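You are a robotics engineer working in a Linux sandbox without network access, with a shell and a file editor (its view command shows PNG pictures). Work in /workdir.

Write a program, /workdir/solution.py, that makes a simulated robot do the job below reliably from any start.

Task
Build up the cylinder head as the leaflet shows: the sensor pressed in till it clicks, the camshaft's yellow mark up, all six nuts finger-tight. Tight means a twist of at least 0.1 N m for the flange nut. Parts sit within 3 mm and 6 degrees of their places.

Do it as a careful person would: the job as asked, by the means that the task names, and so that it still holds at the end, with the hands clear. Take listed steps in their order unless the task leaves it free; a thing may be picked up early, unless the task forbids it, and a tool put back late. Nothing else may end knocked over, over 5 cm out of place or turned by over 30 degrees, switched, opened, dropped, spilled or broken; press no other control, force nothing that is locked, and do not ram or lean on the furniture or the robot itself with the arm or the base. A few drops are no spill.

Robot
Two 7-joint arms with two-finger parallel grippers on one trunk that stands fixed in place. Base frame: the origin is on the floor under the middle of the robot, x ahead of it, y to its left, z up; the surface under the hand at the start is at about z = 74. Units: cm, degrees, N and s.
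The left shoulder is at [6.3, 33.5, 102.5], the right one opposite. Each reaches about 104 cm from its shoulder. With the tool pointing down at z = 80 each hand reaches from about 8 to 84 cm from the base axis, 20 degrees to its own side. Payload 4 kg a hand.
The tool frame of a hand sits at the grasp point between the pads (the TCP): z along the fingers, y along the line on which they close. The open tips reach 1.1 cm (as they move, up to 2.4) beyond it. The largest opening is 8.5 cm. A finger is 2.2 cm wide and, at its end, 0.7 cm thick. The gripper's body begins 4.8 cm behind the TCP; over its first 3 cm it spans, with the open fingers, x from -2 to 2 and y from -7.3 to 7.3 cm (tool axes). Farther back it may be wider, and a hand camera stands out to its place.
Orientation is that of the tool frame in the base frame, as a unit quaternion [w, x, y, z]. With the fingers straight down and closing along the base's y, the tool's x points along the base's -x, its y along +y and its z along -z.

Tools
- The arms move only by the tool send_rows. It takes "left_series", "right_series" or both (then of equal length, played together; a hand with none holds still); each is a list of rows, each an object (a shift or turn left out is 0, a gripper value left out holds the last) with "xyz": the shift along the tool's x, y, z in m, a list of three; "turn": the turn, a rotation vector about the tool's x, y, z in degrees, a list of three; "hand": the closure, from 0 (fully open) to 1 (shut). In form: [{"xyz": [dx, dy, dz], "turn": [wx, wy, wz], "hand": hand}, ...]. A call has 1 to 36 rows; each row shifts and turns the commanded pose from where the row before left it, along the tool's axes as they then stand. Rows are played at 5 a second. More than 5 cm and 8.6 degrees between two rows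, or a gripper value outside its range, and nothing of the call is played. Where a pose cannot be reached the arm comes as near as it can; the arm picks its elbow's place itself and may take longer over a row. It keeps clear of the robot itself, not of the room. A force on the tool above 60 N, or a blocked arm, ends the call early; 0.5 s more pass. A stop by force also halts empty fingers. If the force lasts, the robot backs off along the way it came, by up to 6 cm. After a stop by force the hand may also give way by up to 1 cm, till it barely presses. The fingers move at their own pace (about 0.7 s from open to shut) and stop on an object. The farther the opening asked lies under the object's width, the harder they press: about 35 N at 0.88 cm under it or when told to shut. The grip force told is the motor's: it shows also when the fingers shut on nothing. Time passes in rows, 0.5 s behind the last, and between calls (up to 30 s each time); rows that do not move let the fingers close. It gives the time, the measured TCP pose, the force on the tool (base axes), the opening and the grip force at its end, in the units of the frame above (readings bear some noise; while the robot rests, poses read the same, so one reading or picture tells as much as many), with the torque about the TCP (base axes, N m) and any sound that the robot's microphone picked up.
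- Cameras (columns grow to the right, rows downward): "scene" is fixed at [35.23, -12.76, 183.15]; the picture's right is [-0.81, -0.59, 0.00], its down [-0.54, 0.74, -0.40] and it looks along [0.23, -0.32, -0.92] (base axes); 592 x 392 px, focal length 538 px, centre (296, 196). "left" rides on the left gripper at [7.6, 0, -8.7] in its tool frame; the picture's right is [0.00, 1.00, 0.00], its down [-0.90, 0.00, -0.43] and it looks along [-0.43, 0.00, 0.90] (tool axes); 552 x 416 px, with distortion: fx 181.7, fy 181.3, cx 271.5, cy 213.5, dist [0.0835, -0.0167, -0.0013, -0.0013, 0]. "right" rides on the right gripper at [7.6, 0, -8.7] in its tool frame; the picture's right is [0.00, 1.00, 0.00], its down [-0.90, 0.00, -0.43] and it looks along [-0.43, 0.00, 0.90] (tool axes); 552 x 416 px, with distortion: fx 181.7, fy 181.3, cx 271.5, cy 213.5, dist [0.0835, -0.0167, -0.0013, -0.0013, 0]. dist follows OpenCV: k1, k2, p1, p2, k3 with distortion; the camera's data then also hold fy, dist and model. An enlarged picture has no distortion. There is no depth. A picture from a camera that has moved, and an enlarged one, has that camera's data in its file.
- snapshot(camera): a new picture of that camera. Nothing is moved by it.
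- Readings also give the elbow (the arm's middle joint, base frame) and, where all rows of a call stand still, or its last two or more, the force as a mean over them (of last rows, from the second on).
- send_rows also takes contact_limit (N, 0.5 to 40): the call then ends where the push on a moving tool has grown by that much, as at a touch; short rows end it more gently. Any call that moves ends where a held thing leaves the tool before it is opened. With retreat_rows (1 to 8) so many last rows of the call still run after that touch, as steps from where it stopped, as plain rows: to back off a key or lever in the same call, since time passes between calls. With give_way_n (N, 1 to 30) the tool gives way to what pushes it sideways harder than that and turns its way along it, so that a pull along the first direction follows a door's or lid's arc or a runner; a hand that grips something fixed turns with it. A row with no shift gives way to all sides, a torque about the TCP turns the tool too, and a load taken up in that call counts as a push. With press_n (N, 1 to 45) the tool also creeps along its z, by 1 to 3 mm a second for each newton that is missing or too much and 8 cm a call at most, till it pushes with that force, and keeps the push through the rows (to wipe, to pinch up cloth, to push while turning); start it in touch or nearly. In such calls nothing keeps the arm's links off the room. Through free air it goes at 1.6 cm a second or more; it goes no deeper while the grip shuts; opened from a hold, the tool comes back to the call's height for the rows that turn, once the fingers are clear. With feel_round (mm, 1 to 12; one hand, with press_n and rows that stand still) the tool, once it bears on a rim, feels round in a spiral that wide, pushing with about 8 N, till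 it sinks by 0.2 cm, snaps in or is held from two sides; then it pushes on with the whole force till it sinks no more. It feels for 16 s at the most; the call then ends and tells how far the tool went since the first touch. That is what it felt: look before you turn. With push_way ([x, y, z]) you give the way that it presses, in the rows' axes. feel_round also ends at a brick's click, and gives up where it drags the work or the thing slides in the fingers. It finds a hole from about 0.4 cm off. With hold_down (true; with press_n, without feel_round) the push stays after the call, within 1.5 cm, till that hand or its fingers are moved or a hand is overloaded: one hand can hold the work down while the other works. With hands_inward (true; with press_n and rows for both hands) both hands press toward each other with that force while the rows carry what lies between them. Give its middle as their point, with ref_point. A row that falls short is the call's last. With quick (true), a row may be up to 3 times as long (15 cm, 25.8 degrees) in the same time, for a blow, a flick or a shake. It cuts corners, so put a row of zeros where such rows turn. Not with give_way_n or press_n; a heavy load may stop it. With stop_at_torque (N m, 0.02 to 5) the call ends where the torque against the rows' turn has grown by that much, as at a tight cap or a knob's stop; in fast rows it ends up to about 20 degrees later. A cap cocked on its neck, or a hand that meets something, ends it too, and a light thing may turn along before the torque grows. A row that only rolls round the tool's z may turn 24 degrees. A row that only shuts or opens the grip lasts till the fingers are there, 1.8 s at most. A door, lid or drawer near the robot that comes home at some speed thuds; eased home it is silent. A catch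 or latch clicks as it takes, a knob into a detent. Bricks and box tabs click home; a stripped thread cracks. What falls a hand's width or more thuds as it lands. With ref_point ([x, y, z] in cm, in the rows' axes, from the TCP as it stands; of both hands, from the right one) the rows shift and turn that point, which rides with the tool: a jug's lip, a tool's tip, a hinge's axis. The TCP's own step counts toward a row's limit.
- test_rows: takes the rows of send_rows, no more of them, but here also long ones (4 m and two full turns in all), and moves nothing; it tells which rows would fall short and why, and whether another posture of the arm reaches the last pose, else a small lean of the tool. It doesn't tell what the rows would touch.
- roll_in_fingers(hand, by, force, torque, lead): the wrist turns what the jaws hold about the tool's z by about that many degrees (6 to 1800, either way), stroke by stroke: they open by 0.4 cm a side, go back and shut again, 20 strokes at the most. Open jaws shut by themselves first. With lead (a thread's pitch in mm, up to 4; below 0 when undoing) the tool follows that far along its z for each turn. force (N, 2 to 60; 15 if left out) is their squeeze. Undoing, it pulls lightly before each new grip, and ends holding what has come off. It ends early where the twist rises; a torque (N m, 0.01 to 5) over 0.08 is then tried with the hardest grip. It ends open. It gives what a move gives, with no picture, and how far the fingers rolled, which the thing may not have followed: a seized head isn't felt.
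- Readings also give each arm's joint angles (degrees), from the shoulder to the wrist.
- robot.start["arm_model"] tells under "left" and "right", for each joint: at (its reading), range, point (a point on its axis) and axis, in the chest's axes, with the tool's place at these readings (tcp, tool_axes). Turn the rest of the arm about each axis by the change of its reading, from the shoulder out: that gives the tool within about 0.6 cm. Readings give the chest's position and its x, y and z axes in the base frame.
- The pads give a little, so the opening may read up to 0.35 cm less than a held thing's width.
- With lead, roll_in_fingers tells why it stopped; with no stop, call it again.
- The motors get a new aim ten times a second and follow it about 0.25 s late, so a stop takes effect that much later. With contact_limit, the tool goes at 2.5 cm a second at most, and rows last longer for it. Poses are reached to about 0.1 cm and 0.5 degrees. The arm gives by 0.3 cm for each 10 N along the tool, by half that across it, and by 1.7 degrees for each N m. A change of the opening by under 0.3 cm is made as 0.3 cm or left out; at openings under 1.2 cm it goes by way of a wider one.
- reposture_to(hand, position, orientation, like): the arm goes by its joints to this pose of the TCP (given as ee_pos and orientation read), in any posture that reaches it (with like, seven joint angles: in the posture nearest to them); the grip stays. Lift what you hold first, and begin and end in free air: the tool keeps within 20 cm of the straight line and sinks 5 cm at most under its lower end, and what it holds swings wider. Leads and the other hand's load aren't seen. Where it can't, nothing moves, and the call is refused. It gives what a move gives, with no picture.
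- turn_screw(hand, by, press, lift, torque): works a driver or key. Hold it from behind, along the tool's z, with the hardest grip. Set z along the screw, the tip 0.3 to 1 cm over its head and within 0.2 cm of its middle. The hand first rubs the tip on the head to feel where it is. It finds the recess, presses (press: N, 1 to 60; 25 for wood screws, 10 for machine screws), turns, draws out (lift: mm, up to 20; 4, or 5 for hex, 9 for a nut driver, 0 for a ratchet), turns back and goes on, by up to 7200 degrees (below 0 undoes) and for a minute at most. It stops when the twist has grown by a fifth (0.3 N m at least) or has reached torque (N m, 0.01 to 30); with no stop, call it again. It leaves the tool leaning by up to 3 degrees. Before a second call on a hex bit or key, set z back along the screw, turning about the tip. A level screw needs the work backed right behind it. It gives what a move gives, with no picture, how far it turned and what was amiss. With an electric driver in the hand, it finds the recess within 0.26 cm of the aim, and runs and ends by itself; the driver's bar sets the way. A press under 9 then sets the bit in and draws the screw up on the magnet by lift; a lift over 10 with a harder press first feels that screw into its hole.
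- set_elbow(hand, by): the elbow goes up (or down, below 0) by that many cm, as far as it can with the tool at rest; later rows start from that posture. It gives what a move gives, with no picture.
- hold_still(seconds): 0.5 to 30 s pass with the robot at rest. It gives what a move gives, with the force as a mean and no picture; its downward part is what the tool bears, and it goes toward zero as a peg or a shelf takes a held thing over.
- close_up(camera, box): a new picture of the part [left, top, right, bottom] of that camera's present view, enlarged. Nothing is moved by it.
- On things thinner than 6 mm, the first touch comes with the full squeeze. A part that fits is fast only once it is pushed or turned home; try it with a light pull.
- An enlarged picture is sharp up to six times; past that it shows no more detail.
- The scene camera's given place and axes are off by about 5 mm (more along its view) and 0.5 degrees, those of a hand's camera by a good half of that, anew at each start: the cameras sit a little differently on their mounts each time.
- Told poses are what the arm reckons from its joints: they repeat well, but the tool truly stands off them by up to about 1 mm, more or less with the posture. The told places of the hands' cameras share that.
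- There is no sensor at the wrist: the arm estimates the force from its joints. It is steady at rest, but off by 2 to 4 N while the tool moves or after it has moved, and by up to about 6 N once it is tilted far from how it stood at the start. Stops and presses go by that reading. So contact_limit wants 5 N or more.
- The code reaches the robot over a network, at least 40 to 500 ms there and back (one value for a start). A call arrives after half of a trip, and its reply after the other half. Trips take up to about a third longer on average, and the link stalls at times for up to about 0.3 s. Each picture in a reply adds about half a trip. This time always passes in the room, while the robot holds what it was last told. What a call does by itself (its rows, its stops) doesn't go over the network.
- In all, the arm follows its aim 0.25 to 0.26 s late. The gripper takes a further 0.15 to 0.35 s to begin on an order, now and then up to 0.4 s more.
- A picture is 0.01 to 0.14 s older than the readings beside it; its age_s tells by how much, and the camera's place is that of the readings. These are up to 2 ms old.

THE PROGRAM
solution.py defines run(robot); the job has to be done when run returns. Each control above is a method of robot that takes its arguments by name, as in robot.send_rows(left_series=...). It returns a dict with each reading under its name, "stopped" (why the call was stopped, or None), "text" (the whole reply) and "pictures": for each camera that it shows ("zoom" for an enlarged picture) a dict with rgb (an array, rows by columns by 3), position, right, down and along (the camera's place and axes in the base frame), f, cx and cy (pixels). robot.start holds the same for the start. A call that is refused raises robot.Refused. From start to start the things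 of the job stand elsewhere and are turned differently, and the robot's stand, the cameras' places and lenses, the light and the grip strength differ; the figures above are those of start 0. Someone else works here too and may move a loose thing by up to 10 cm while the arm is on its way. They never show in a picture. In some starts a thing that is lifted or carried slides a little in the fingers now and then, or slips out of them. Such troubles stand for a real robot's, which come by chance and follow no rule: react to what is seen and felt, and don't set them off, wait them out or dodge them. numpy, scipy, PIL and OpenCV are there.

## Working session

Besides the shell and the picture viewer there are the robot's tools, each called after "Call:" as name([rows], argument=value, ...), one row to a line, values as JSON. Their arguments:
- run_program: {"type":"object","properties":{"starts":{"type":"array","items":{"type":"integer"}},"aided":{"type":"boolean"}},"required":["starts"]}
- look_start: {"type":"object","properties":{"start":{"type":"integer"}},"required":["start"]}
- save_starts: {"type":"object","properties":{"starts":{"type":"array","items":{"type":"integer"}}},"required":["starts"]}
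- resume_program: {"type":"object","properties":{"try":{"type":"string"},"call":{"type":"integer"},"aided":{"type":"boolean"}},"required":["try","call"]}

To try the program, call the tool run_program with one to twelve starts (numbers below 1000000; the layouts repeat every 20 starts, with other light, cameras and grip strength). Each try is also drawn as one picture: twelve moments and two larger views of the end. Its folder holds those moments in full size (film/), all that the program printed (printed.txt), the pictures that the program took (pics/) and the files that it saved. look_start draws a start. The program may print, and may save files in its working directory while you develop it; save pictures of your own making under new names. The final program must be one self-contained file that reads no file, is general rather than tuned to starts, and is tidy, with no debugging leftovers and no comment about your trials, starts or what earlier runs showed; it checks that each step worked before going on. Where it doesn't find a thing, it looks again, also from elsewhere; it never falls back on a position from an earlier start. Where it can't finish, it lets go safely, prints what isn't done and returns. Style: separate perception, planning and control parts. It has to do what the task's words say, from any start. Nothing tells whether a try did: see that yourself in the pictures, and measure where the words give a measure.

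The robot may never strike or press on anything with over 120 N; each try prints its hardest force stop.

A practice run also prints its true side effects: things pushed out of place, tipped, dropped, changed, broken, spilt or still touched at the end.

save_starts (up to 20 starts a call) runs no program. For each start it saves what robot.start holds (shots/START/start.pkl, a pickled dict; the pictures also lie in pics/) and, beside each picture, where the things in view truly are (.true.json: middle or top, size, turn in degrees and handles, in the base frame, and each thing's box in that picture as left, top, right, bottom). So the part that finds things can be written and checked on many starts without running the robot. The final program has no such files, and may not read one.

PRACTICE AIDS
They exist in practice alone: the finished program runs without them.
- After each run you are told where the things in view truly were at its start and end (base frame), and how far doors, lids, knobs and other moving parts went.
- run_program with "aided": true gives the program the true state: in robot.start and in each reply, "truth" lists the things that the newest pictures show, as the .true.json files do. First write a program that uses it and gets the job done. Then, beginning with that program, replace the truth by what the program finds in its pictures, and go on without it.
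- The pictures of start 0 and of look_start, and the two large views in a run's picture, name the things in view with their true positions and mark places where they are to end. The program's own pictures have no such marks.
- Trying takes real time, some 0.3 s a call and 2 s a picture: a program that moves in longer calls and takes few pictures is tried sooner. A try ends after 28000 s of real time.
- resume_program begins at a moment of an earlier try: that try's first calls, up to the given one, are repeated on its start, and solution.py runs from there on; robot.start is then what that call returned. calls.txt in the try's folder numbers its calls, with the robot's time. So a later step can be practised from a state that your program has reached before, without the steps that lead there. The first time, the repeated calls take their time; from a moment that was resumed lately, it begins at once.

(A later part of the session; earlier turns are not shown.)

```bash
cd /workdir; cat src/20_pictures.py src/27_checks.py
```

```text
# ======================================================================================
# Perception: pictures, colours and edges
# ======================================================================================

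# For each material some typical looks: their share, then the mean and the spread of
# log(red / green), log(green / blue) and log(brightness), each less that of the bare bench.
LOOKS = {
    "bench": [(0.80, 0.01, 0.01, -0.03, 0.04, 0.03, 0.13),
              (0.15, -0.08, -0.03, 0.16, 0.04, 0.03, 0.14),
              (0.05, -0.04, -0.03, -0.44, 0.06, 0.04, 0.22)],
    "wood": [(0.43, -0.31, 0.18, 0.59, 0.04, 0.04, 0.14),
             (0.38, -0.23, 0.25, 0.19, 0.04, 0.05, 0.25),
             (0.18, -0.10, 0.29, -0.46, 0.06, 0.11, 0.26)],
    "plate": [(0.72, -0.71, -0.34, -0.18, 0.08, 0.04, 0.32),
              (0.28, -0.49, -0.22, -0.18, 0.12, 0.06, 0.60)],
    "alloy": [(0.74, -0.49, -0.14, 0.66, 0.04, 0.03, 0.27),
              (0.17, -0.41, -0.11, -0.12, 0.08, 0.05, 0.32),
              (0.08, -0.21, -0.01, -0.53, 0.09, 0.09, 0.48)],
    "steel": [(0.54, -0.46, -0.15, 0.58, 0.06, 0.04, 0.32),
              (0.31, -0.15, -0.06, -0.24, 0.08, 0.04, 0.19),
              (0.15, 0.06, 0.02, -0.64, 0.07, 0.04, 0.21)],
    "dark": [(0.43, -0.50, -0.21, -0.11, 0.05, 0.04, 0.38),
             (0.41, -0.39, -0.15, -0.83, 0.09, 0.04, 0.37),
             (0.16, -0.15, -0.08, -1.15, 0.11, 0.07, 0.39)],
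    "brass": [(0.44, -0.29, 0.76, 0.03, 0.06, 0.46, 0.29),
              (0.32, -0.15, 0.63, -0.60, 0.09, 0.30, 0.40),
              (0.24, -0.41, 0.26, 0.61, 0.06, 0.16, 0.27)],
    "blue": [(0.53, -0.97, -0.75, -0.19, 0.08, 0.04, 0.20),
             (0.47, -0.73, -0.63, -0.10, 0.12, 0.07, 0.37)],
    "paper": [(0.84, -0.49, -0.11, 0.82, 0.03, 0.03, 0.19),
              (0.16, -0.40, -0.12, -0.10, 0.26, 0.13, 0.30)],
}
BENCH, WOOD, PLATE, ALLOY, STEEL, DARK, BRASS, BLUE, PAPER, UNKNOWN = range(len(MATERIALS) + 1)
ANY_LOOK = -1.4             # the log density of a colour about which nothing is known
EDGE_BINS = 8


class View:
    """A picture without distortion, with the camera's pose and what stands in its way."""

    def __init__(self, picture, pose, screen=None):
        self.rgb, self.pose, self.screen = picture["rgb"], pose, screen
        self.focal = picture["f"]
        self.centre = np.array([picture["cx"], picture["cy"]]) - 0.5
        self.size = np.array(self.rgb.shape[1::-1])

    @property
    def eye(self):
        return self.pose[:3, 3]

    def project(self, points):
        local = carry(inverse(self.pose), points)
        return local[..., :2] / np.maximum(local[..., 2:], 0.5) * self.focal + self.centre

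    def rays(self, pixels):
        flat = (np.asarray(pixels, float) - self.centre) / self.focal
        return np.concatenate([flat, np.ones_like(flat[..., :1])], -1) @ self.pose[:3, :3].T

    def at_height(self, pixels, height):
        rays = self.rays(pixels)
        return self.eye + rays * (height - self.eye[2]) / np.minimum(rays[..., 2:], -0.05)

    def scale(self, point):
        """Pixels for each cm at that point."""
        return self.focal / max(carry(inverse(self.pose), point)[2], 0.5)

    def scale_at_height(self, height):
        return self.scale(self.at_height(self.size / 2, height))

    def holds(self, pixels, border=4):
        return np.all((pixels > border) & (pixels < self.size - 1 - border), -1)

    def paint(self, canvas, body, origin=(0, 0), zoom=1.0, value=None):
        """Draws the body's prisms, the far ones first, each with its material's number."""
        pixels = np.clip((self.project(body.corners) - origin + 0.5) * zoom - 0.5, -5000, 5000)
        pixels = np.int32(pixels * 16)
        for index in np.argsort(-np.linalg.norm(body.corners.mean(1) - self.eye, axis=1)):
            cv2.fillConvexPoly(canvas, cv2.convexHull(pixels[index]),
                               int(body.materials[index] if value is None else value), cv2.LINE_8, 4)
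        return canvas

    def mask(self, body, grow=0):
        mask = self.paint(np.zeros(self.size[::-1], np.uint8), body, value=1)
        return cv2.dilate(mask, disc(grow)) > 0

    @cached_property
    def blocked(self):
        return self.mask(self.screen, 6) if self.screen else np.zeros(self.size[::-1], bool)

    @cached_property
    def looks(self):
        """The log density of each pixel's colour under each material, and last under none."""
        logs = np.log(cv2.GaussianBlur(np.float32(self.rgb), (0, 0), 0.7) + 6)
        red, green, blue = cv2.split(logs)
        channels = np.array([red - green, green - blue, (red + green + blue) / 3])
        hue, warmth, light = some = channels[:, ::4, ::4]
        reddish = (hue > 0.35) & (hue > warmth + 0.18)
        bench = np.median(some[:, reddish], 1) if reddish.mean() > 0.03 else (0.55, 0.22, np.median(light) - 0.4)
        channels -= np.float32(bench)[:, None, None]
        layers = []
        for material in MATERIALS:
            density = np.full(red.shape, 0.03 * np.exp(ANY_LOOK), np.float32)
            for share, *look in LOOKS[material]:
                misfit = sum(((value - mean) / spread) ** 2 for value, mean, spread
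                             in zip(channels, look[:3], look[3:]))
                density += np.exp(-np.minimum(misfit, 40) / 2) * float(share / 15.75 / np.prod(look[3:]))
            layers.append(np.log(density))
        return np.array([*layers, np.full(red.shape, ANY_LOOK, np.float32)])

    @cached_property
    def smooth(self):
        return cv2.GaussianBlur(np.sqrt(np.float32(self.rgb)), (0, 0), 0.8)

    @cached_property
    def slopes(self):
        """The gradient of the colour that changes most, and the weakest that counts as an edge."""
        dx, dy = (cv2.Sobel(self.smooth, cv2.CV_32F, *order, scale=1 / 8) for order in ((1, 0), (0, 1)))
        strongest = np.argmax(dx ** 2 + dy ** 2, 2)[..., None]
        dx, dy = (np.take_along_axis(d, strongest, 2)[..., 0] for d in (dx, dy))
        return dx, dy, max(0.07, 3.2 * np.percentile(np.hypot(dx, dy), 30))

    @cached_property
    def edge_distances(self):
        """For each direction of an edge, how far the nearest such edge is from each pixel."""
        dx, dy, least = self.slopes
        edges = cv2.Canny(np.int16(dx * 1000), np.int16(dy * 1000), 800 * least, 1300 * least,
                          L2gradient=True) > 0
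        rows, columns = np.nonzero(edges)
        bins = np.arctan2(dy[edges], dx[edges]) / np.pi * EDGE_BINS
        elsewhere = np.ones((EDGE_BINS, *edges.shape), np.uint8)
        elsewhere[:, rows, columns] = np.abs(wrapped(bins - np.arange(EDGE_BINS)[:, None], EDGE_BINS)) > 1.15
        return np.array([cv2.distanceTransform(layer, cv2.DIST_L2, 3) for layer in elsewhere])

    def edge_distance(self, columns, rows, normals):
        bins = np.int32(np.round(np.arctan2(normals[:, 1], normals[:, 0]) / np.pi * EDGE_BINS)) % EDGE_BINS
        width, height = np.int32(self.size)
        columns, rows = np.int32(columns + 0.5).clip(0, width - 1), np.int32(rows + 0.5).clip(0, height - 1)
        return self.edge_distances.take((bins * height + rows) * width + columns)

    def nearest_edges(self, pixels, normals, reach):
        """How far along each normal the best edge lies, and how much it can be trusted."""
        steps = np.arange(-reach - 2, reach + 3)
        across = pixels[:, None] + steps[:, None] * normals[:, None]
        tangents = normals[:, None, ::-1] * [1, -1]
        profile = sum(cv2.remap(self.smooth, np.float32(across + side * tangents), None, cv2.INTER_LINEAR)
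                      for side in (-1.2, 0, 1.2)) / 3
        slope = np.linalg.norm(profile[:, 2:] - profile[:, :-2], axis=2) / 2
        before, middle, after = slope[:, :-2], slope[:, 1:-1], slope[:, 2:]
        peaks = (middle >= before) & (middle > after) & (middle > self.slopes[2])
        merit = peaks * np.sqrt(middle) * np.exp(-(steps[2:-2] / reach) ** 2)
        best = np.arange(len(pixels)), merit.argmax(1)
        bend = np.minimum(before[best] - 2 * middle[best] + after[best], -1e-6)
        return (steps[2:-2][best[1]] + (before[best] - after[best]) / bend / 2,
                peaks[best] * np.minimum(middle[best] / 0.4, 1))


@dataclass
class Fit:
    pose: np.ndarray
    support: float = 0.0    # the share of the visible outline that lies on edges
    samples: int = 0


def outline_in(view, outline):
    """Where the outline's samples are, in space and in the picture, and their normals there."""
    points, tangents = outline[:, :3], outline[:, 3:6]
    points = points + outline[:, 6:7] * unit(np.cross(tangents, points - view.eye))
    pixels = view.project(points)
    return points, pixels, unit(view.project(points + 0.01 * tangents) - pixels)[:, ::-1] * [1, -1]


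def visible_outline(view, body, screens):
    """Which samples of the placed body's outline the view shows."""
    points, pixels, _ = outline_in(view, body.outline)
    back = unit(view.eye - points)
    shown = view.holds(pixels) & (np.abs(np.sum(back * body.outline[:, 3:6], 1)) < 0.97)
    for other, shrink in ((body, 0.02), *((screen, 0.0) for screen in screens if screen)):
        if not shown.any():
            break
        corners = view.project(other.corners)
        other = other.only(np.all((corners.max(1) > pixels[shown].min(0))
                                  & (corners.min(1) < pixels[shown].max(0)), 1))
        if len(other.planes):
            enter, leave = other.crossings(points[shown], back[shown], shrink)
            shown[shown] = ~np.any(leave > np.maximum(enter, 0.05 + body.outline[shown, 7:]), 1)
    return shown


def fit_edges(view, body, pose, frame, spread, screen=None, coarse=True):
    """Moves the body so that its outline falls on the picture's edges.

    It is free to shift along and to turn about the frame's axes by about the six spreads.
    """
    spread, step = np.asarray(spread, float), np.zeros(6)
    scale = view.scale(frame[:3, 3])
    chance = np.random.default_rng(0)

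    def posed():
        return frame @ nudge(step * spread) @ inverse(frame) @ pose

    def linearised(shown):
        points, pixels, normals = outline_in(view, body.at(posed()).outline[shown])
        axes = frame[:3, :3].T
        motions = [*axes, *(np.radians(np.cross(axis, points - frame[:3, 3])) for axis in axes)]
        flow = np.stack([view.project(points + 0.01 * motion) - pixels for motion in motions], -1)
        return pixels, normals, flow * 100 * spread

    for stage in ("coarse", "coarse", 3, 2, 2)[0 if coarse else 2:]:
        if stage != 2:
            shown = visible_outline(view, body.at(posed()), (view.screen, screen))
            if shown.sum() < 15:
                return Fit(pose)
        pixels, normals, flow = linearised(shown)
        if stage == "coarse":
            some = chance.permutation(len(pixels))[:250]
            step += best_guess(view, pixels[some], normals[some], flow[some], step, chance)
            continue
        offsets, trust = view.nearest_edges(pixels, normals, stage + int(scale / 50))
        rates, change = np.einsum("ni,nik->nk", normals, flow), np.zeros(6)
        for _ in range(6):
            weights = trust / (1 + ((rates @ change - offsets) / (0.3 * stage + scale / 200)) ** 2) ** 2
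            change = np.linalg.solve(rates.T @ (rates * weights[:, None]) + np.eye(6),
                                     rates.T @ (weights * offsets) - step)
        step += change
    pixels, normals, _ = linearised(shown)
    near = view.edge_distance(*pixels.T, normals) <= max(1.0, 0.035 * scale)
    return Fit(posed(), near.mean(), len(near))


def best_guess(view, pixels, normals, flow, step, chance):
    """The change, among random ones that narrow round by round, that best meets the edges."""
    mean, root = np.zeros(6), np.eye(6)
    for _ in range(7):
        guesses = mean + chance.standard_normal((300, 6)) @ root.T
        guesses[0] = mean
        slack = max(1.0, 0.4 * np.sqrt(np.mean((flow @ root) ** 2) * 6))
        distance = view.edge_distance(
            *(np.float32(pixels[:, axis] + guesses @ flow[:, axis].T) for axis in (0, 1)), normals)
        merit = np.mean(1 / (1 + (distance / slack) ** 2), 1) - 0.002 * np.sum((step + guesses) ** 2, 1)
        best = guesses[np.argsort(-merit)[:24]]
        mean, root = best.mean(0), np.linalg.cholesky(0.8 * np.cov(best.T) + 0.15 * root @ root.T)
    return best[0]


def gains_over(view, background):
    """How much better each material explains each pixel than the background that is expected.

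    The last layer tells how far the background fails to explain it. Where nothing is
    expected, all layers are zero.
    """
    expected = np.full(background.shape, -np.inf, np.float32)
    for material in (BENCH, WOOD, PLATE):
        near = cv2.dilate(np.uint8(background == material), disc(2)) > 0
        np.maximum(expected, view.looks[material], out=expected, where=near)
    gains = np.clip(view.looks - np.maximum(expected, ANY_LOOK), -3, 3)
    gains[UNKNOWN] = np.clip(ANY_LOOK - expected, 0, 3)
    gains[STEEL] = np.maximum(gains[STEEL], -0.3)                   # it mirrors the background
    gains[WOOD] = np.maximum(gains[WOOD], gains[UNKNOWN] - 3)       # other things may lie on it
    return gains * (background != UNKNOWN)


def match_colours(view, gains, body, poses, reach, detail=30):
    """Slides the body, in each of the poses, over the picture by up to reach cm.

    It gives the best place of each as (score, pose), the best first. The score counts the
    colour gain inside the body, less what is unexplained just round it, in cm2.
    """
    middle = carry(poses[0], body.points).mean(0)
    scale, centre = view.scale(middle), view.project(middle)
    half = max(np.abs(view.project(carry(pose, body.points)) - centre).max() for pose in poses)
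    zoom = min(1.0, detail / 2 / half)
    inner, slide = int(half * zoom) + 4, int(np.ceil(reach * scale * zoom))
    origin = centre + 0.5 - (inner + 0.5) / zoom
    layers = [*np.unique(body.materials), UNKNOWN]
    corner, finer = centre - (inner + slide + 0.25) / zoom, 2 * (2 * (inner + slide) + 1)
    window = np.array([cv2.resize(
        cv2.warpAffine(gains[layer], np.c_[np.eye(2) / zoom / 2, corner], (finer, finer),
                       flags=cv2.INTER_LINEAR | cv2.WARP_INVERSE_MAP),
        None, fx=0.5, fy=0.5, interpolation=cv2.INTER_AREA) for layer in layers])
    templates = []
    for pose in poses:
        labels = view.paint(np.full((2 * inner + 1,) * 2, UNKNOWN, np.uint8), body.at(pose), origin, zoom)
        template = np.float32(labels == np.array(layers)[:, None, None])
        template[-1] = -0.5 * (cv2.erode(template[-1], disc(1)) - cv2.erode(template[-1], disc(3)))
        templates.append(template)
    shape = (fft.next_fast_len(finer // 2, True),) * 2
    spectra = fft.rfft2(window, shape) * fft.rfft2(templates, shape).conj()
    found = []
    for pose, scores in zip(poses, fft.irfft2(spectra.sum(1), shape)[:, :2 * slide + 1, :2 * slide + 1]):
        _, score, _, place = cv2.minMaxLoc(scores)
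        offset = view.at_height(centre + (np.array(place) - slide) / zoom, middle[2]) - middle
        found.append((score / (scale * zoom) ** 2, moved(pose, offset)))
    return sorted(found, key=lambda match: -match[0])


def blobs(mask, least):
    """The pixels (column, row) of each patch of the mask with at least that many, largest first."""
    count, labels, stats, _ = cv2.connectedComponentsWithStats(np.uint8(mask))
    order = sorted(range(1, count), key=lambda index: -stats[index, cv2.CC_STAT_AREA])
    return [np.argwhere(labels == index)[:, ::-1] for index in order
            if stats[index, cv2.CC_STAT_AREA] >= least]


def true_mount(picture, mount):
    """The camera's pose on the tool, from a picture of the open fingers; None if they are not made out."""
    marks = gripper_marks()
    for size in (1.0, 0.4):
        fit = fit_edges(View(picture, mount), marks, np.eye(4), mount, size * np.array([0.3] * 3 + [0.5] * 3))
        mount = inverse(fit.pose) @ mount
    return mount if fit.support > 0.6 else None


# ======================================================================================
# Perception: the head from close by, and the parts in the hand and in their seats
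# ======================================================================================

def head_near(view, scene, point, leeway, screen=None):
    """The head's pose as the view shows it near that point."""
    frame = pose_of(scene.head.pose[:3, :3], point)
    screens = [thing.body for thing in (*scene.fitted, *scene.loose)] + ([screen] if screen else [])
    fit = fit_edges(view, HEAD.body, scene.head.pose, frame, (leeway, leeway, 0.02, 0.02, 0.02, 2 * leeway),
                    join(*screens) if screens else None, leeway > 0.1)
    return fit if fit.support > 0.45 else Fit(scene.head.pose)


def held_pose(view, tool, load, leeway):
    """Fits the part between the pads, where it can only slide along them and swivel on them."""
    contact = tool @ shift(z=1.6)
    swivel = leeway * 20 / max(1.0, load.kind.radius / 3)
    fit = fit_edges(view, load.kind.body, tool @ load.pose, contact, (leeway, 0.04, leeway, 0.7, swivel, 0.7), None, leeway > 0.1)
    return Thing(load.kind, inverse(tool) @ fit.pose, fit.support)


def seated_pose(view, scene, thing):
    """Fits a part that has been put into its seat."""
    frame = pose_of(thing.pose[:3, :3], thing.middle)
    swing = 4 / thing.kind.radius
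    fit = fit_edges(view, thing.kind.body, thing.pose, frame, (0.1, 0.1, 0.15, swing, swing, swing), scene.screen(but=thing))
    return Thing(thing.kind, fit.pose, fit.support)
```

```bash
cd /workdir; cat src/25_scene.py src/30_reach.py
```

```text
# ======================================================================================
# Perception: the things on the bench
# ======================================================================================

BENCH_HEIGHT = 74.0
LEAST_SUPPORT = 0.38
TIPPINGS = np.array([turn(Y, pitch) @ turn(X, roll) for pitch in range(-20, 21, 2) for roll in range(-20, 21, 2)])


def camera_pose(picture):
    axes = np.array([picture["right"], picture["down"], picture["along"]]).T
    return pose_of(Rotation.from_matrix(axes).as_matrix(), picture["position"])


def swivelled(kind, pose, yaws):
    """The pose, turned by each yaw about the upright through the thing's middle."""
    middle = shift(*carry(pose, kind.middle))
    return [middle @ turn(Z, yaw) @ inverse(middle) @ pose for yaw in yaws]


def distinct(matches, count, apart=(3, 40)):
    """The best matches whose poses differ by more than that distance or angle."""
    kept = []
    for match in sorted(matches, key=lambda match: -match[0]):
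        if len(kept) < count and all(np.any(np.array(gap_between(match[1], other[1])) > apart) for other in kept):
            kept.append(match)
    return kept


def bench_points(view, level):
    """The points of the bench's top that the view shows bare."""
    bare = view.looks[BENCH] > np.delete(view.looks, [BENCH, STEEL], 0).max(0)
    patches = blobs(cv2.morphologyEx(np.uint8(bare), cv2.MORPH_OPEN, disc(3)), 1500)
    pixels = np.vstack([np.zeros((0, 2)), *(patch[::3] for patch in patches)])
    return view.at_height(pixels[view.rays(pixels)[:, 2] < -0.2], level)


def inside(outline, point):
    """How far the point lies inside a convex outline on the bench."""
    return cv2.pointPolygonTest(outline, (float(point[0]), float(point[1])), True)


def find_large(view, kind, spots, yaws, fits_in):
    """Finds a large thing that stands near one of the spots, turned by one of yaws(spot)."""
    gains = gains_over(view, np.where(view.blocked, UNKNOWN, BENCH))
    matches = [match_colours(view, gains, kind.body, [moved(turn(Z, yaw), spot) for yaw in yaws(spot)], 9)[0]
               for spot in spots]
    things = [Thing(kind, np.eye(4), 0.0)]
    for _, pose in distinct([match for match in matches if fits_in(match[1])], 6, (4, 15)):
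        for _ in range(2):
            _, pose = match_colours(view, gains, kind.body, swivelled(kind, pose, range(-8, 9, 2)), 3, 80)[0]
        fit = fit_edges(view, kind.body, pose, pose, (0.7, 0.7, 0.4, 0.1, 0.1, 2))
        things.append(Thing(kind, fit.pose, fit.support))
    return max(things, key=lambda thing: thing.support)


def find_head(view):
    """The head, which stands on the bench and faces the robot; None where it is not seen."""
    points = bench_points(view, BENCH_HEIGHT)
    points = points[np.hypot(*points[:, :2].T) < 125]
    if len(points) < 100:
        return None
    bench = cv2.convexHull(np.float32(points[:, :2]))
    spots = [np.array([x, y, BENCH_HEIGHT]) for x in range(0, 106, 13) for y in range(-91, 92, 13)
             if inside(bench, (x, y)) > 0 and np.hypot(x, y) < 105]
    head = find_large(view, HEAD, spots, lambda spot: heading(spot) - 90 + np.arange(-72, 73, 12),
                      lambda pose: inside(bench, pose[:3, 3]) > 5)
    return head if head.support > 0.5 else None


def find_leaflet(view, head):
    """The leaflet, which stands behind the head and faces it; None where it is not seen."""
    spots = carry(head.pose, [(x, y, 0) for x in range(-26, 27, 13) for y in (22, 35)])
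    leaflet = find_large(view, LEAFLET, spots, lambda spot: heading(head.pose[:3, 0]) + np.arange(-30, 31, 10),
                         lambda pose: True)
    return leaflet if leaflet.support > 0.5 else None


def is_tipped(pose):
    return np.abs(pose[2, :3]).max() < np.cos(np.radians(1.5))


def stands_out(view, gains, thing):
    """Whether the thing's silhouette differs from the background; of a standing adjuster, its top."""
    body = thing.body
    if thing.kind is ADJUSTER and thing.pose[2, 2] > 0.9:
        body = body.only([-2, -1])
    region = view.mask(body)
    judged = region & gains.any(0)
    return judged.sum() > 0.35 * region.sum() and np.mean(gains[UNKNOWN, judged] > 1) > 0.6


def marked_roll(view, pose):
    """The camshaft's pose, rolled so that its mark falls where the view shows yellow."""
    red, green, blue = cv2.split(np.float32(view.rgb) + 6)
    yellow = np.float32((green > 2.1 * blue) & (green > 0.65 * red))
    yellow = cv2.GaussianBlur(yellow, (0, 0), 0.3 * view.scale(pose[:3, 3]))
    mark = CAMSHAFT.body.only(CAMSHAFT.body.materials == BRASS)
    rolled = [pose @ turn(X, roll) for roll in sorted(range(-180, 180, 4), key=abs)]
    return max(rolled, key=lambda pose: yellow[view.mask(mark.at(pose))].sum())


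class Scene:
    """What is known of the bench: the fixtures, the loose parts and those that are fitted."""

    def __init__(self, head):
        self.head, self.fixtures = head, [head]
        self.loose, self.fitted, self.clutter = [], [], []
        self.flat = Relief(head.pose @ shift(-80, -40), 0.1, np.full((900, 1650), self.level, np.float32))
        self.bare = Relief(self.flat.frame, 1.0, np.zeros((90, 165), np.uint8))
        self.bench = np.float32(carry(head.pose, lifted(rectangle(both(20), both(10)), 0, 2))[:, :2])
        self.lay_ground()

    @property
    def level(self):
        return self.head.pose[2, 3]

    def lay_ground(self):
        """Maps the tops of all that stays in place. Beyond the bench's sides and back it puts walls."""
        ground = self.flat.raised_by(*(thing.body for thing in self.fixtures))
        self.footing = ground.widened(-0.2)
        corners = np.int32(ground.cells(lifted(self.bench, self.level, 2)))
        free = cv2.fillConvexPoly(np.zeros(ground.heights.shape, np.uint8), corners, 1)
        free[:int(ground.cells(carry(self.head.pose, -7 * Y))[1]), corners[:, 0].min():corners[:, 0].max()] = 1
        self.ground = ground.raised_by(*self.clutter)
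        np.maximum(self.ground.heights, self.level + 14, out=self.ground.heights, where=free == 0)

    def things(self, but=None):
        return [thing for thing in (*self.fixtures, *self.fitted, *self.loose) if thing is not but]

    def screen(self, but=None):
        return join(*(thing.body for thing in self.things(but)))

    def one(self, kind):
        return next((thing for thing in self.things() if thing.kind is kind), None)

    def inland(self, points):
        """How far each point lies inside the bench's known outline."""
        sides = unit(np.roll(self.bench, -1, 0) - self.bench)[:, ::-1] * [-1, 1]
        return (points[..., :2] @ sides.T - np.sum(sides * self.bench, 1)).min(-1)

    def note_bench(self, view):
        """Adds what the view shows bare to what is known of the bench's top."""
        seen, cells = self.bare.heights, np.int32(np.round(self.bare.cells(bench_points(view, self.level))))
        cells = cells[np.all((cells >= 0) & (cells < seen.shape[::-1]), 1)]
        seen[cells[:, 1], cells[:, 0]] = 1
        for whole in blobs(cv2.morphologyEx(seen, cv2.MORPH_CLOSE, disc(2)), 100)[:1]:
            self.bench = cv2.convexHull(np.float32(np.vstack([self.bare.points(whole)[:, :2], self.bench])))[:, 0]

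    def gains(self, view):
        """The colour gains over the flat tops of the bench and of the known things."""
        rows, columns = np.mgrid[2:view.size[1]:4, 2:view.size[0]:4]
        on_bench = self.inland(view.at_height(np.dstack([columns, rows]), self.level)) > 0.3
        background = cv2.resize(np.uint8(np.where(on_bench, BENCH, UNKNOWN)), tuple(view.size),
                                interpolation=cv2.INTER_NEAREST)
        view.paint(background, self.screen())
        plain = np.uint8(np.isin(background, (BENCH, WOOD, PLATE)) & ~view.blocked)
        background[cv2.erode(plain, disc(1 + 0.08 * view.scale_at_height(self.level))) == 0] = UNKNOWN
        return gains_over(view, background)

    def resting_poses(self, view, kind, pose):
        """The poses near that one, seen at the same place, in which the thing may rest."""
        def along_ray(pose, rise):
            middle = carry(pose, kind.middle)
            return moved(pose, view.at_height(view.project(middle), middle[2] + rise) - middle)

        def dropped(pose, tippings):
            for _ in range(3):
                middle = shift(*carry(pose, kind.middle))
                tipped = middle @ tippings @ inverse(middle) @ pose
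                gaps = self.footing.clearance(tipped, kind.skin)
                best = np.argmax(gaps - 0.3 * np.sqrt(1 - np.minimum(tippings[:, 2, 2], 1)))
                if abs(gaps[best]) < 0.1:
                    return [along_ray(tipped[best], -gaps[best])]
                pose = along_ray(pose, -gaps[best])
            return []

        lowest = carry(pose, kind.skin)[:, 2].min()
        on_bench = along_ray(pose, self.level - lowest)
        if kind in WOODEN_KINDS:
            return [on_bench]
        poses = [resting for start in (on_bench, along_ray(on_bench, PLATE_TOP), pose)
                 for tippings in (np.eye(4)[None], TIPPINGS)[kind is CAMSHAFT:] for resting in dropped(start, tippings)]
        return [pose for _, pose in distinct([(-index, pose) for index, pose in enumerate(poses)], 3, (0.3, 3))]

    def settle(self, view, kind, pose, leeway, screen, coarse=True):
        """Fits the thing to the view's edges; a tipped thing is free to tip further."""
        frame = moved(turn(Z, heading(pose[:3, 0])), carry(pose, kind.middle))
        tipping = (0.15, 3, 3) if is_tipped(pose) else (0.05, 0.2, 0.2)
        if kind is CAMSHAFT:
            rough = fit_edges(view, kind.body, pose, frame, (2 * leeway, leeway, 0.15, 0.01, 1, 1), screen, coarse)
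            pose, tipping, coarse = marked_roll(view, rough.pose), (0.15, 5, 1), False
            frame = moved(frame, carry(pose, kind.middle) - frame[:3, 3])
        fit = fit_edges(view, kind.body, pose, frame, (leeway, leeway, *tipping, leeway * 30 / kind.radius), screen, coarse)
        return Thing(kind, fit.pose, fit.support)

    def recognise(self, view, gains, kinds, patch):
        """The thing of one of these kinds that best explains a patch of the picture, or None."""
        screen = join(*(thing.body for thing in self.fixtures))
        ray = unit(view.rays(patch[len(patch) // 2]))
        enter, leave = screen.crossings([view.eye], [ray])
        level = max([self.level, *(view.eye[2] + ray[2] * enter[leave > enter])]) if kinds[0].radius < 4 else self.level
        spot = view.at_height(patch.mean(0), level + 0.8) - 0.8 * Z
        size = np.linalg.norm(patch - patch.mean(0), axis=1).max() / view.scale(spot)
        matches = []
        for kind in [kind for kind in kinds if kind.radius < 4 * size]:
            reach = abs(size - kind.radius) + 0.15 * kind.radius + 0.5
            for rest, like in kind.rests:
                poses = [kind.laid(rest, yaw, spot) for yaw in range(0, 360 // like, 15 if kind.radius < 5 else 6)]
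                found = match_colours(view, gains, kind.body, poses, reach, 22 + 2 * kind.radius)
                matches += [(*match, kind) for match in distinct(found, 2)]
        matches.sort(key=lambda match: -match[0])
        best = 0.0, None
        for score, pose, kind in matches[:5]:
            if score < max(0.7 * matches[0][0], 0.25 * kind.radius ** 2):
                continue
            _, pose = match_colours(view, gains, kind.body, swivelled(kind, pose, range(-6, 7, 3)), 0.5, 70)[0]
            for resting in self.resting_poses(view, kind, pose):
                thing = self.settle(view, kind, resting, 0.12 + 0.015 * kind.radius, screen)
                merit = (thing.support + 0.7 * score / matches[0][0]
                         - 0.03 * is_tipped(resting) - 0.2 * (resting[2, 2] < -0.5))
                if merit > best[0] and thing.support > LEAST_SUPPORT and stands_out(view, gains, thing):
                    best = merit, thing
        return best[1]

    def shows(self, view, thing):
        """Whether the view shows enough of the thing to judge by."""
        points = thing.skin[np.linspace(0, len(thing.kind.skin) - 1, 60, dtype=int)]
        points = points[view.holds(view.project(points))]
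        column, row = np.int32(view.project(points)).T
        points = points[~view.blocked[row, column]]
        if len(points) < {CAMSHAFT: 58, **dict.fromkeys(WOODEN_KINDS, 40)}.get(thing.kind, 52):
            return False
        enter, leave = self.head.body.crossings(points, unit(view.eye - points), 0.1)
        return np.sum(~np.any(leave > np.maximum(enter, 0), 1)) > 35

    def observe(self, view, kinds, beliefs, afresh=None):
        """Brings the beliefs about things of these kinds in line with the view."""
        doubted = []
        for thing in [thing for thing in beliefs if thing.kind in kinds and self.shows(view, thing)]:
            again = self.settle(view, thing.kind, thing.pose, 0.1, self.screen(but=thing), False)
            if again.support > max(0.6, thing.support - 0.1) and thing is not afresh:
                thing.pose, thing.support = again.pose, again.support
            else:
                beliefs.remove(thing)
                doubted.append(thing)
        gains, scale = self.gains(view), view.scale_at_height(self.level)
        odd = np.uint8(gains[WOOD if kinds is WOODEN_KINDS else UNKNOWN] > 1.2)
        odd = cv2.morphologyEx(odd, cv2.MORPH_CLOSE, disc(1))
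        regions = [view.mask(thing.body) & gains.any(0) for thing in doubted]
        doubted = [thing for thing, region in zip(doubted, regions) if odd[region].sum() >= 0.15 * region.sum()]
        while True:
            wanted = [kind for kind in kinds if kind in SMALL_KINDS or not self.one(kind)]
            solid = cv2.morphologyEx(odd, cv2.MORPH_OPEN, disc(0.3 * scale))
            patches = wanted and blobs(solid, 0.5 * (scale * min(kind.radius for kind in wanted) ** 0.7) ** 2)
            if not patches:
                break
            thing = self.recognise(view, gains, wanted, patches[0])
            covered = thing and view.mask(thing.body, 0.2 * scale)
            if thing and np.any(solid[covered]) and self.shows(view, thing):
                beliefs.append(thing)
                gains[:, covered], odd[covered] = 0, 0
                doubted = [other for other in doubted if (
                    np.linalg.norm(other.middle - thing.middle) > 1.5 if thing.kind in SMALL_KINDS
                    else other.kind is not thing.kind)]
            else:
                odd[patches[0][:, 1], patches[0][:, 0]] = 0
        beliefs += doubted

    def unexplained(self, view, thickness):
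        """The patches of the view, at least so thick, that nothing known explains, as points on the bench."""
        odd = np.uint8(self.gains(view)[UNKNOWN] > 1.2)
        odd = cv2.morphologyEx(odd, cv2.MORPH_OPEN, disc(thickness / 2 * view.scale_at_height(self.level)))
        return [view.at_height(patch, self.level) for patch in blobs(odd, 12)]

    def note_clutter(self, view):
        """Takes every bulky thing that is not known for a tall obstacle."""
        for patch in self.unexplained(view, 4.5):
            corners = cv2.boxPoints(cv2.minAreaRect(np.float32(patch[:, :2])))
            self.clutter.append(prism("dark", corners, self.level, self.level + 24))

    def relief(self):
        """The tops of everything, in coarse cells."""
        return self.ground.raised_by(*(thing.body for thing in (*self.fitted, *self.loose))).coarser(4)

    def relief_around(self, kind, pose):
        """In fine cells, the tops that fingers have to mind at a part in that pose."""
        middle = carry(pose, kind.middle)
        others = [thing.body for thing in (*self.fitted, *self.loose) if thing.kind is not kind
                  or (kind is not CAMSHAFT and np.linalg.norm(thing.middle - middle) > 0.8)]
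        return self.ground.around(middle, 16).raised_by(*others).hollowed(kind.body.at(pose))


# ======================================================================================
# Planning: what the arms can reach
# ======================================================================================

class Reach:
    """An arm's posture for a pose of its tool, with the elbow straight above the shoulder's line."""

    def __init__(self, start, side):
        chest = pose_of(np.array(start["chest axes"]).T, start["chest position"])
        model = start["arm_model"][side]
        joints, tcp = carry(chest, model["point"]), carry(chest, model["tcp"])
        self.sign = -np.sign(model["axis"][0][2])
        self.shoulder = np.array([*joints[0, :2], joints[1, 2]])
        self.upper, self.lower, self.tool = (
            np.linalg.norm(a - b) for a, b in ((joints[1], joints[3]), (joints[3], joints[5]), (joints[5], tcp)))
        self.longest = self.upper + self.lower - 0.5

    def wrist(self, poses):
        return poses[..., :3, 3] - self.tool * poses[..., :3, 2]

    def posture(self, poses):
        """The wrist's distance, the elbow's place, the wrist's bend in the arm's plane and in
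        all, and the twist of the last joint."""
        wrist, fingers_way = self.wrist(poses), poses[..., :3, 2]
        distance = np.linalg.norm(wrist - self.shoulder, axis=-1)
        out = unit(wrist - self.shoulder)
        hinge = unit(np.cross(Z, out))
        along = np.clip((self.upper ** 2 - self.lower ** 2 + distance ** 2) / (2 * distance),
                        -self.upper, self.upper)[..., None]
        elbow = self.shoulder + along * out + np.sqrt(self.upper ** 2 - along ** 2) * np.cross(out, hinge)
        forearm = unit(wrist - elbow)
        below = np.cross(hinge, forearm)
        dip = np.arctan2(np.sum(fingers_way * below, -1), np.sum(fingers_way * forearm, -1))
        raised = np.maximum(np.radians(20) - dip, 0)[..., None]
        bend_axis = np.cross(np.cos(raised) * forearm - np.sin(raised) * below, fingers_way)
        twist = np.arctan2(-np.sum(bend_axis * poses[..., :3, 0], -1), -np.sum(bend_axis * poses[..., :3, 1], -1))
        return distance, elbow, np.degrees(dip), angle_between(forearm, fingers_way), np.degrees(twist)

    def twist(self, pose):
        return self.posture(pose)[4]

    def strain(self, poses):
        """How awkward each pose is for the arm; infinite where it is out of reach."""
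        distance, _, dip, bend, twist = self.posture(poses)
        strain = (np.maximum(distance - self.longest + 2, 0) / 4 + (twist / 170) ** 4
                  + np.maximum(25 - dip, 0) / 30)
        fine = (distance < self.longest) & (distance > 28) & (dip > 0) & (bend < 110) & (np.abs(twist) < 148)
        return np.where(fine, strain, np.inf)

    def leaned_in(self, pose):
        """The pose, leaned about its TCP as little as brings the wrist within reach."""
        for _ in range(40):
            excess = np.linalg.norm(self.wrist(pose) - self.shoulder) - self.longest
            if excess < 0:
                break
            axis = np.cross(pose[:3, 2], pose[:3, 3] - self.shoulder)
            lean = turn(axis, min(np.degrees(excess / self.tool) + 0.05, 5))
            pose = pose_of(lean[:3, :3] @ pose[:3, :3], pose[:3, 3])
        return pose

    def swing(self, start, goal, start_twist, count=32):
        """Poses on the straight line from start to goal that keep the last joint in its range."""
        axis = np.cross(start[:3, 2], goal[:3, 2])
        lean, goal_twist = angle_between(start[:3, 2], goal[:3, 2]), self.twist(goal)
        start_twist += wrapped(self.twist(start) - start_twist)
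        poses = []
        for part in np.linspace(0, 1, count + 1):
            pose = pose_of(turn(axis, lean * part)[:3, :3] @ start[:3, :3],
                           start[:3, 3] + part * (goal[:3, 3] - start[:3, 3]))
            pose = pose @ turn(Z, start_twist + part * (goal_twist - start_twist) - self.twist(pose))
            poses.append(pose)
        return np.array(poses)

    def parking(self):
        side = np.sign(self.shoulder[1])
        return pointing_down(self.shoulder + [14, 28 * side, 9], 63 * side)

    def viewpoint(self, target, height):
        """A pose from which the camera sees the target, from as nearly above as the arm reaches."""
        out = unit((target - self.shoulder) * [1, 1, 0])
        for back in np.arange(0, 80, 2.0):
            lean = 12 + np.degrees(np.arctan2(back, height)) / 2 + min(back, 12)
            tool = pointing_down((0, 0, 0), heading(out)) @ turn(Y, lean)
            pose = moved(tool, target + height * Z - back * out - carry(tool, CAMERA_MOUNT[:3, 3]))
            if np.linalg.norm(self.wrist(pose) - self.shoulder) < self.longest - 1:
                break
        return pose, back
```

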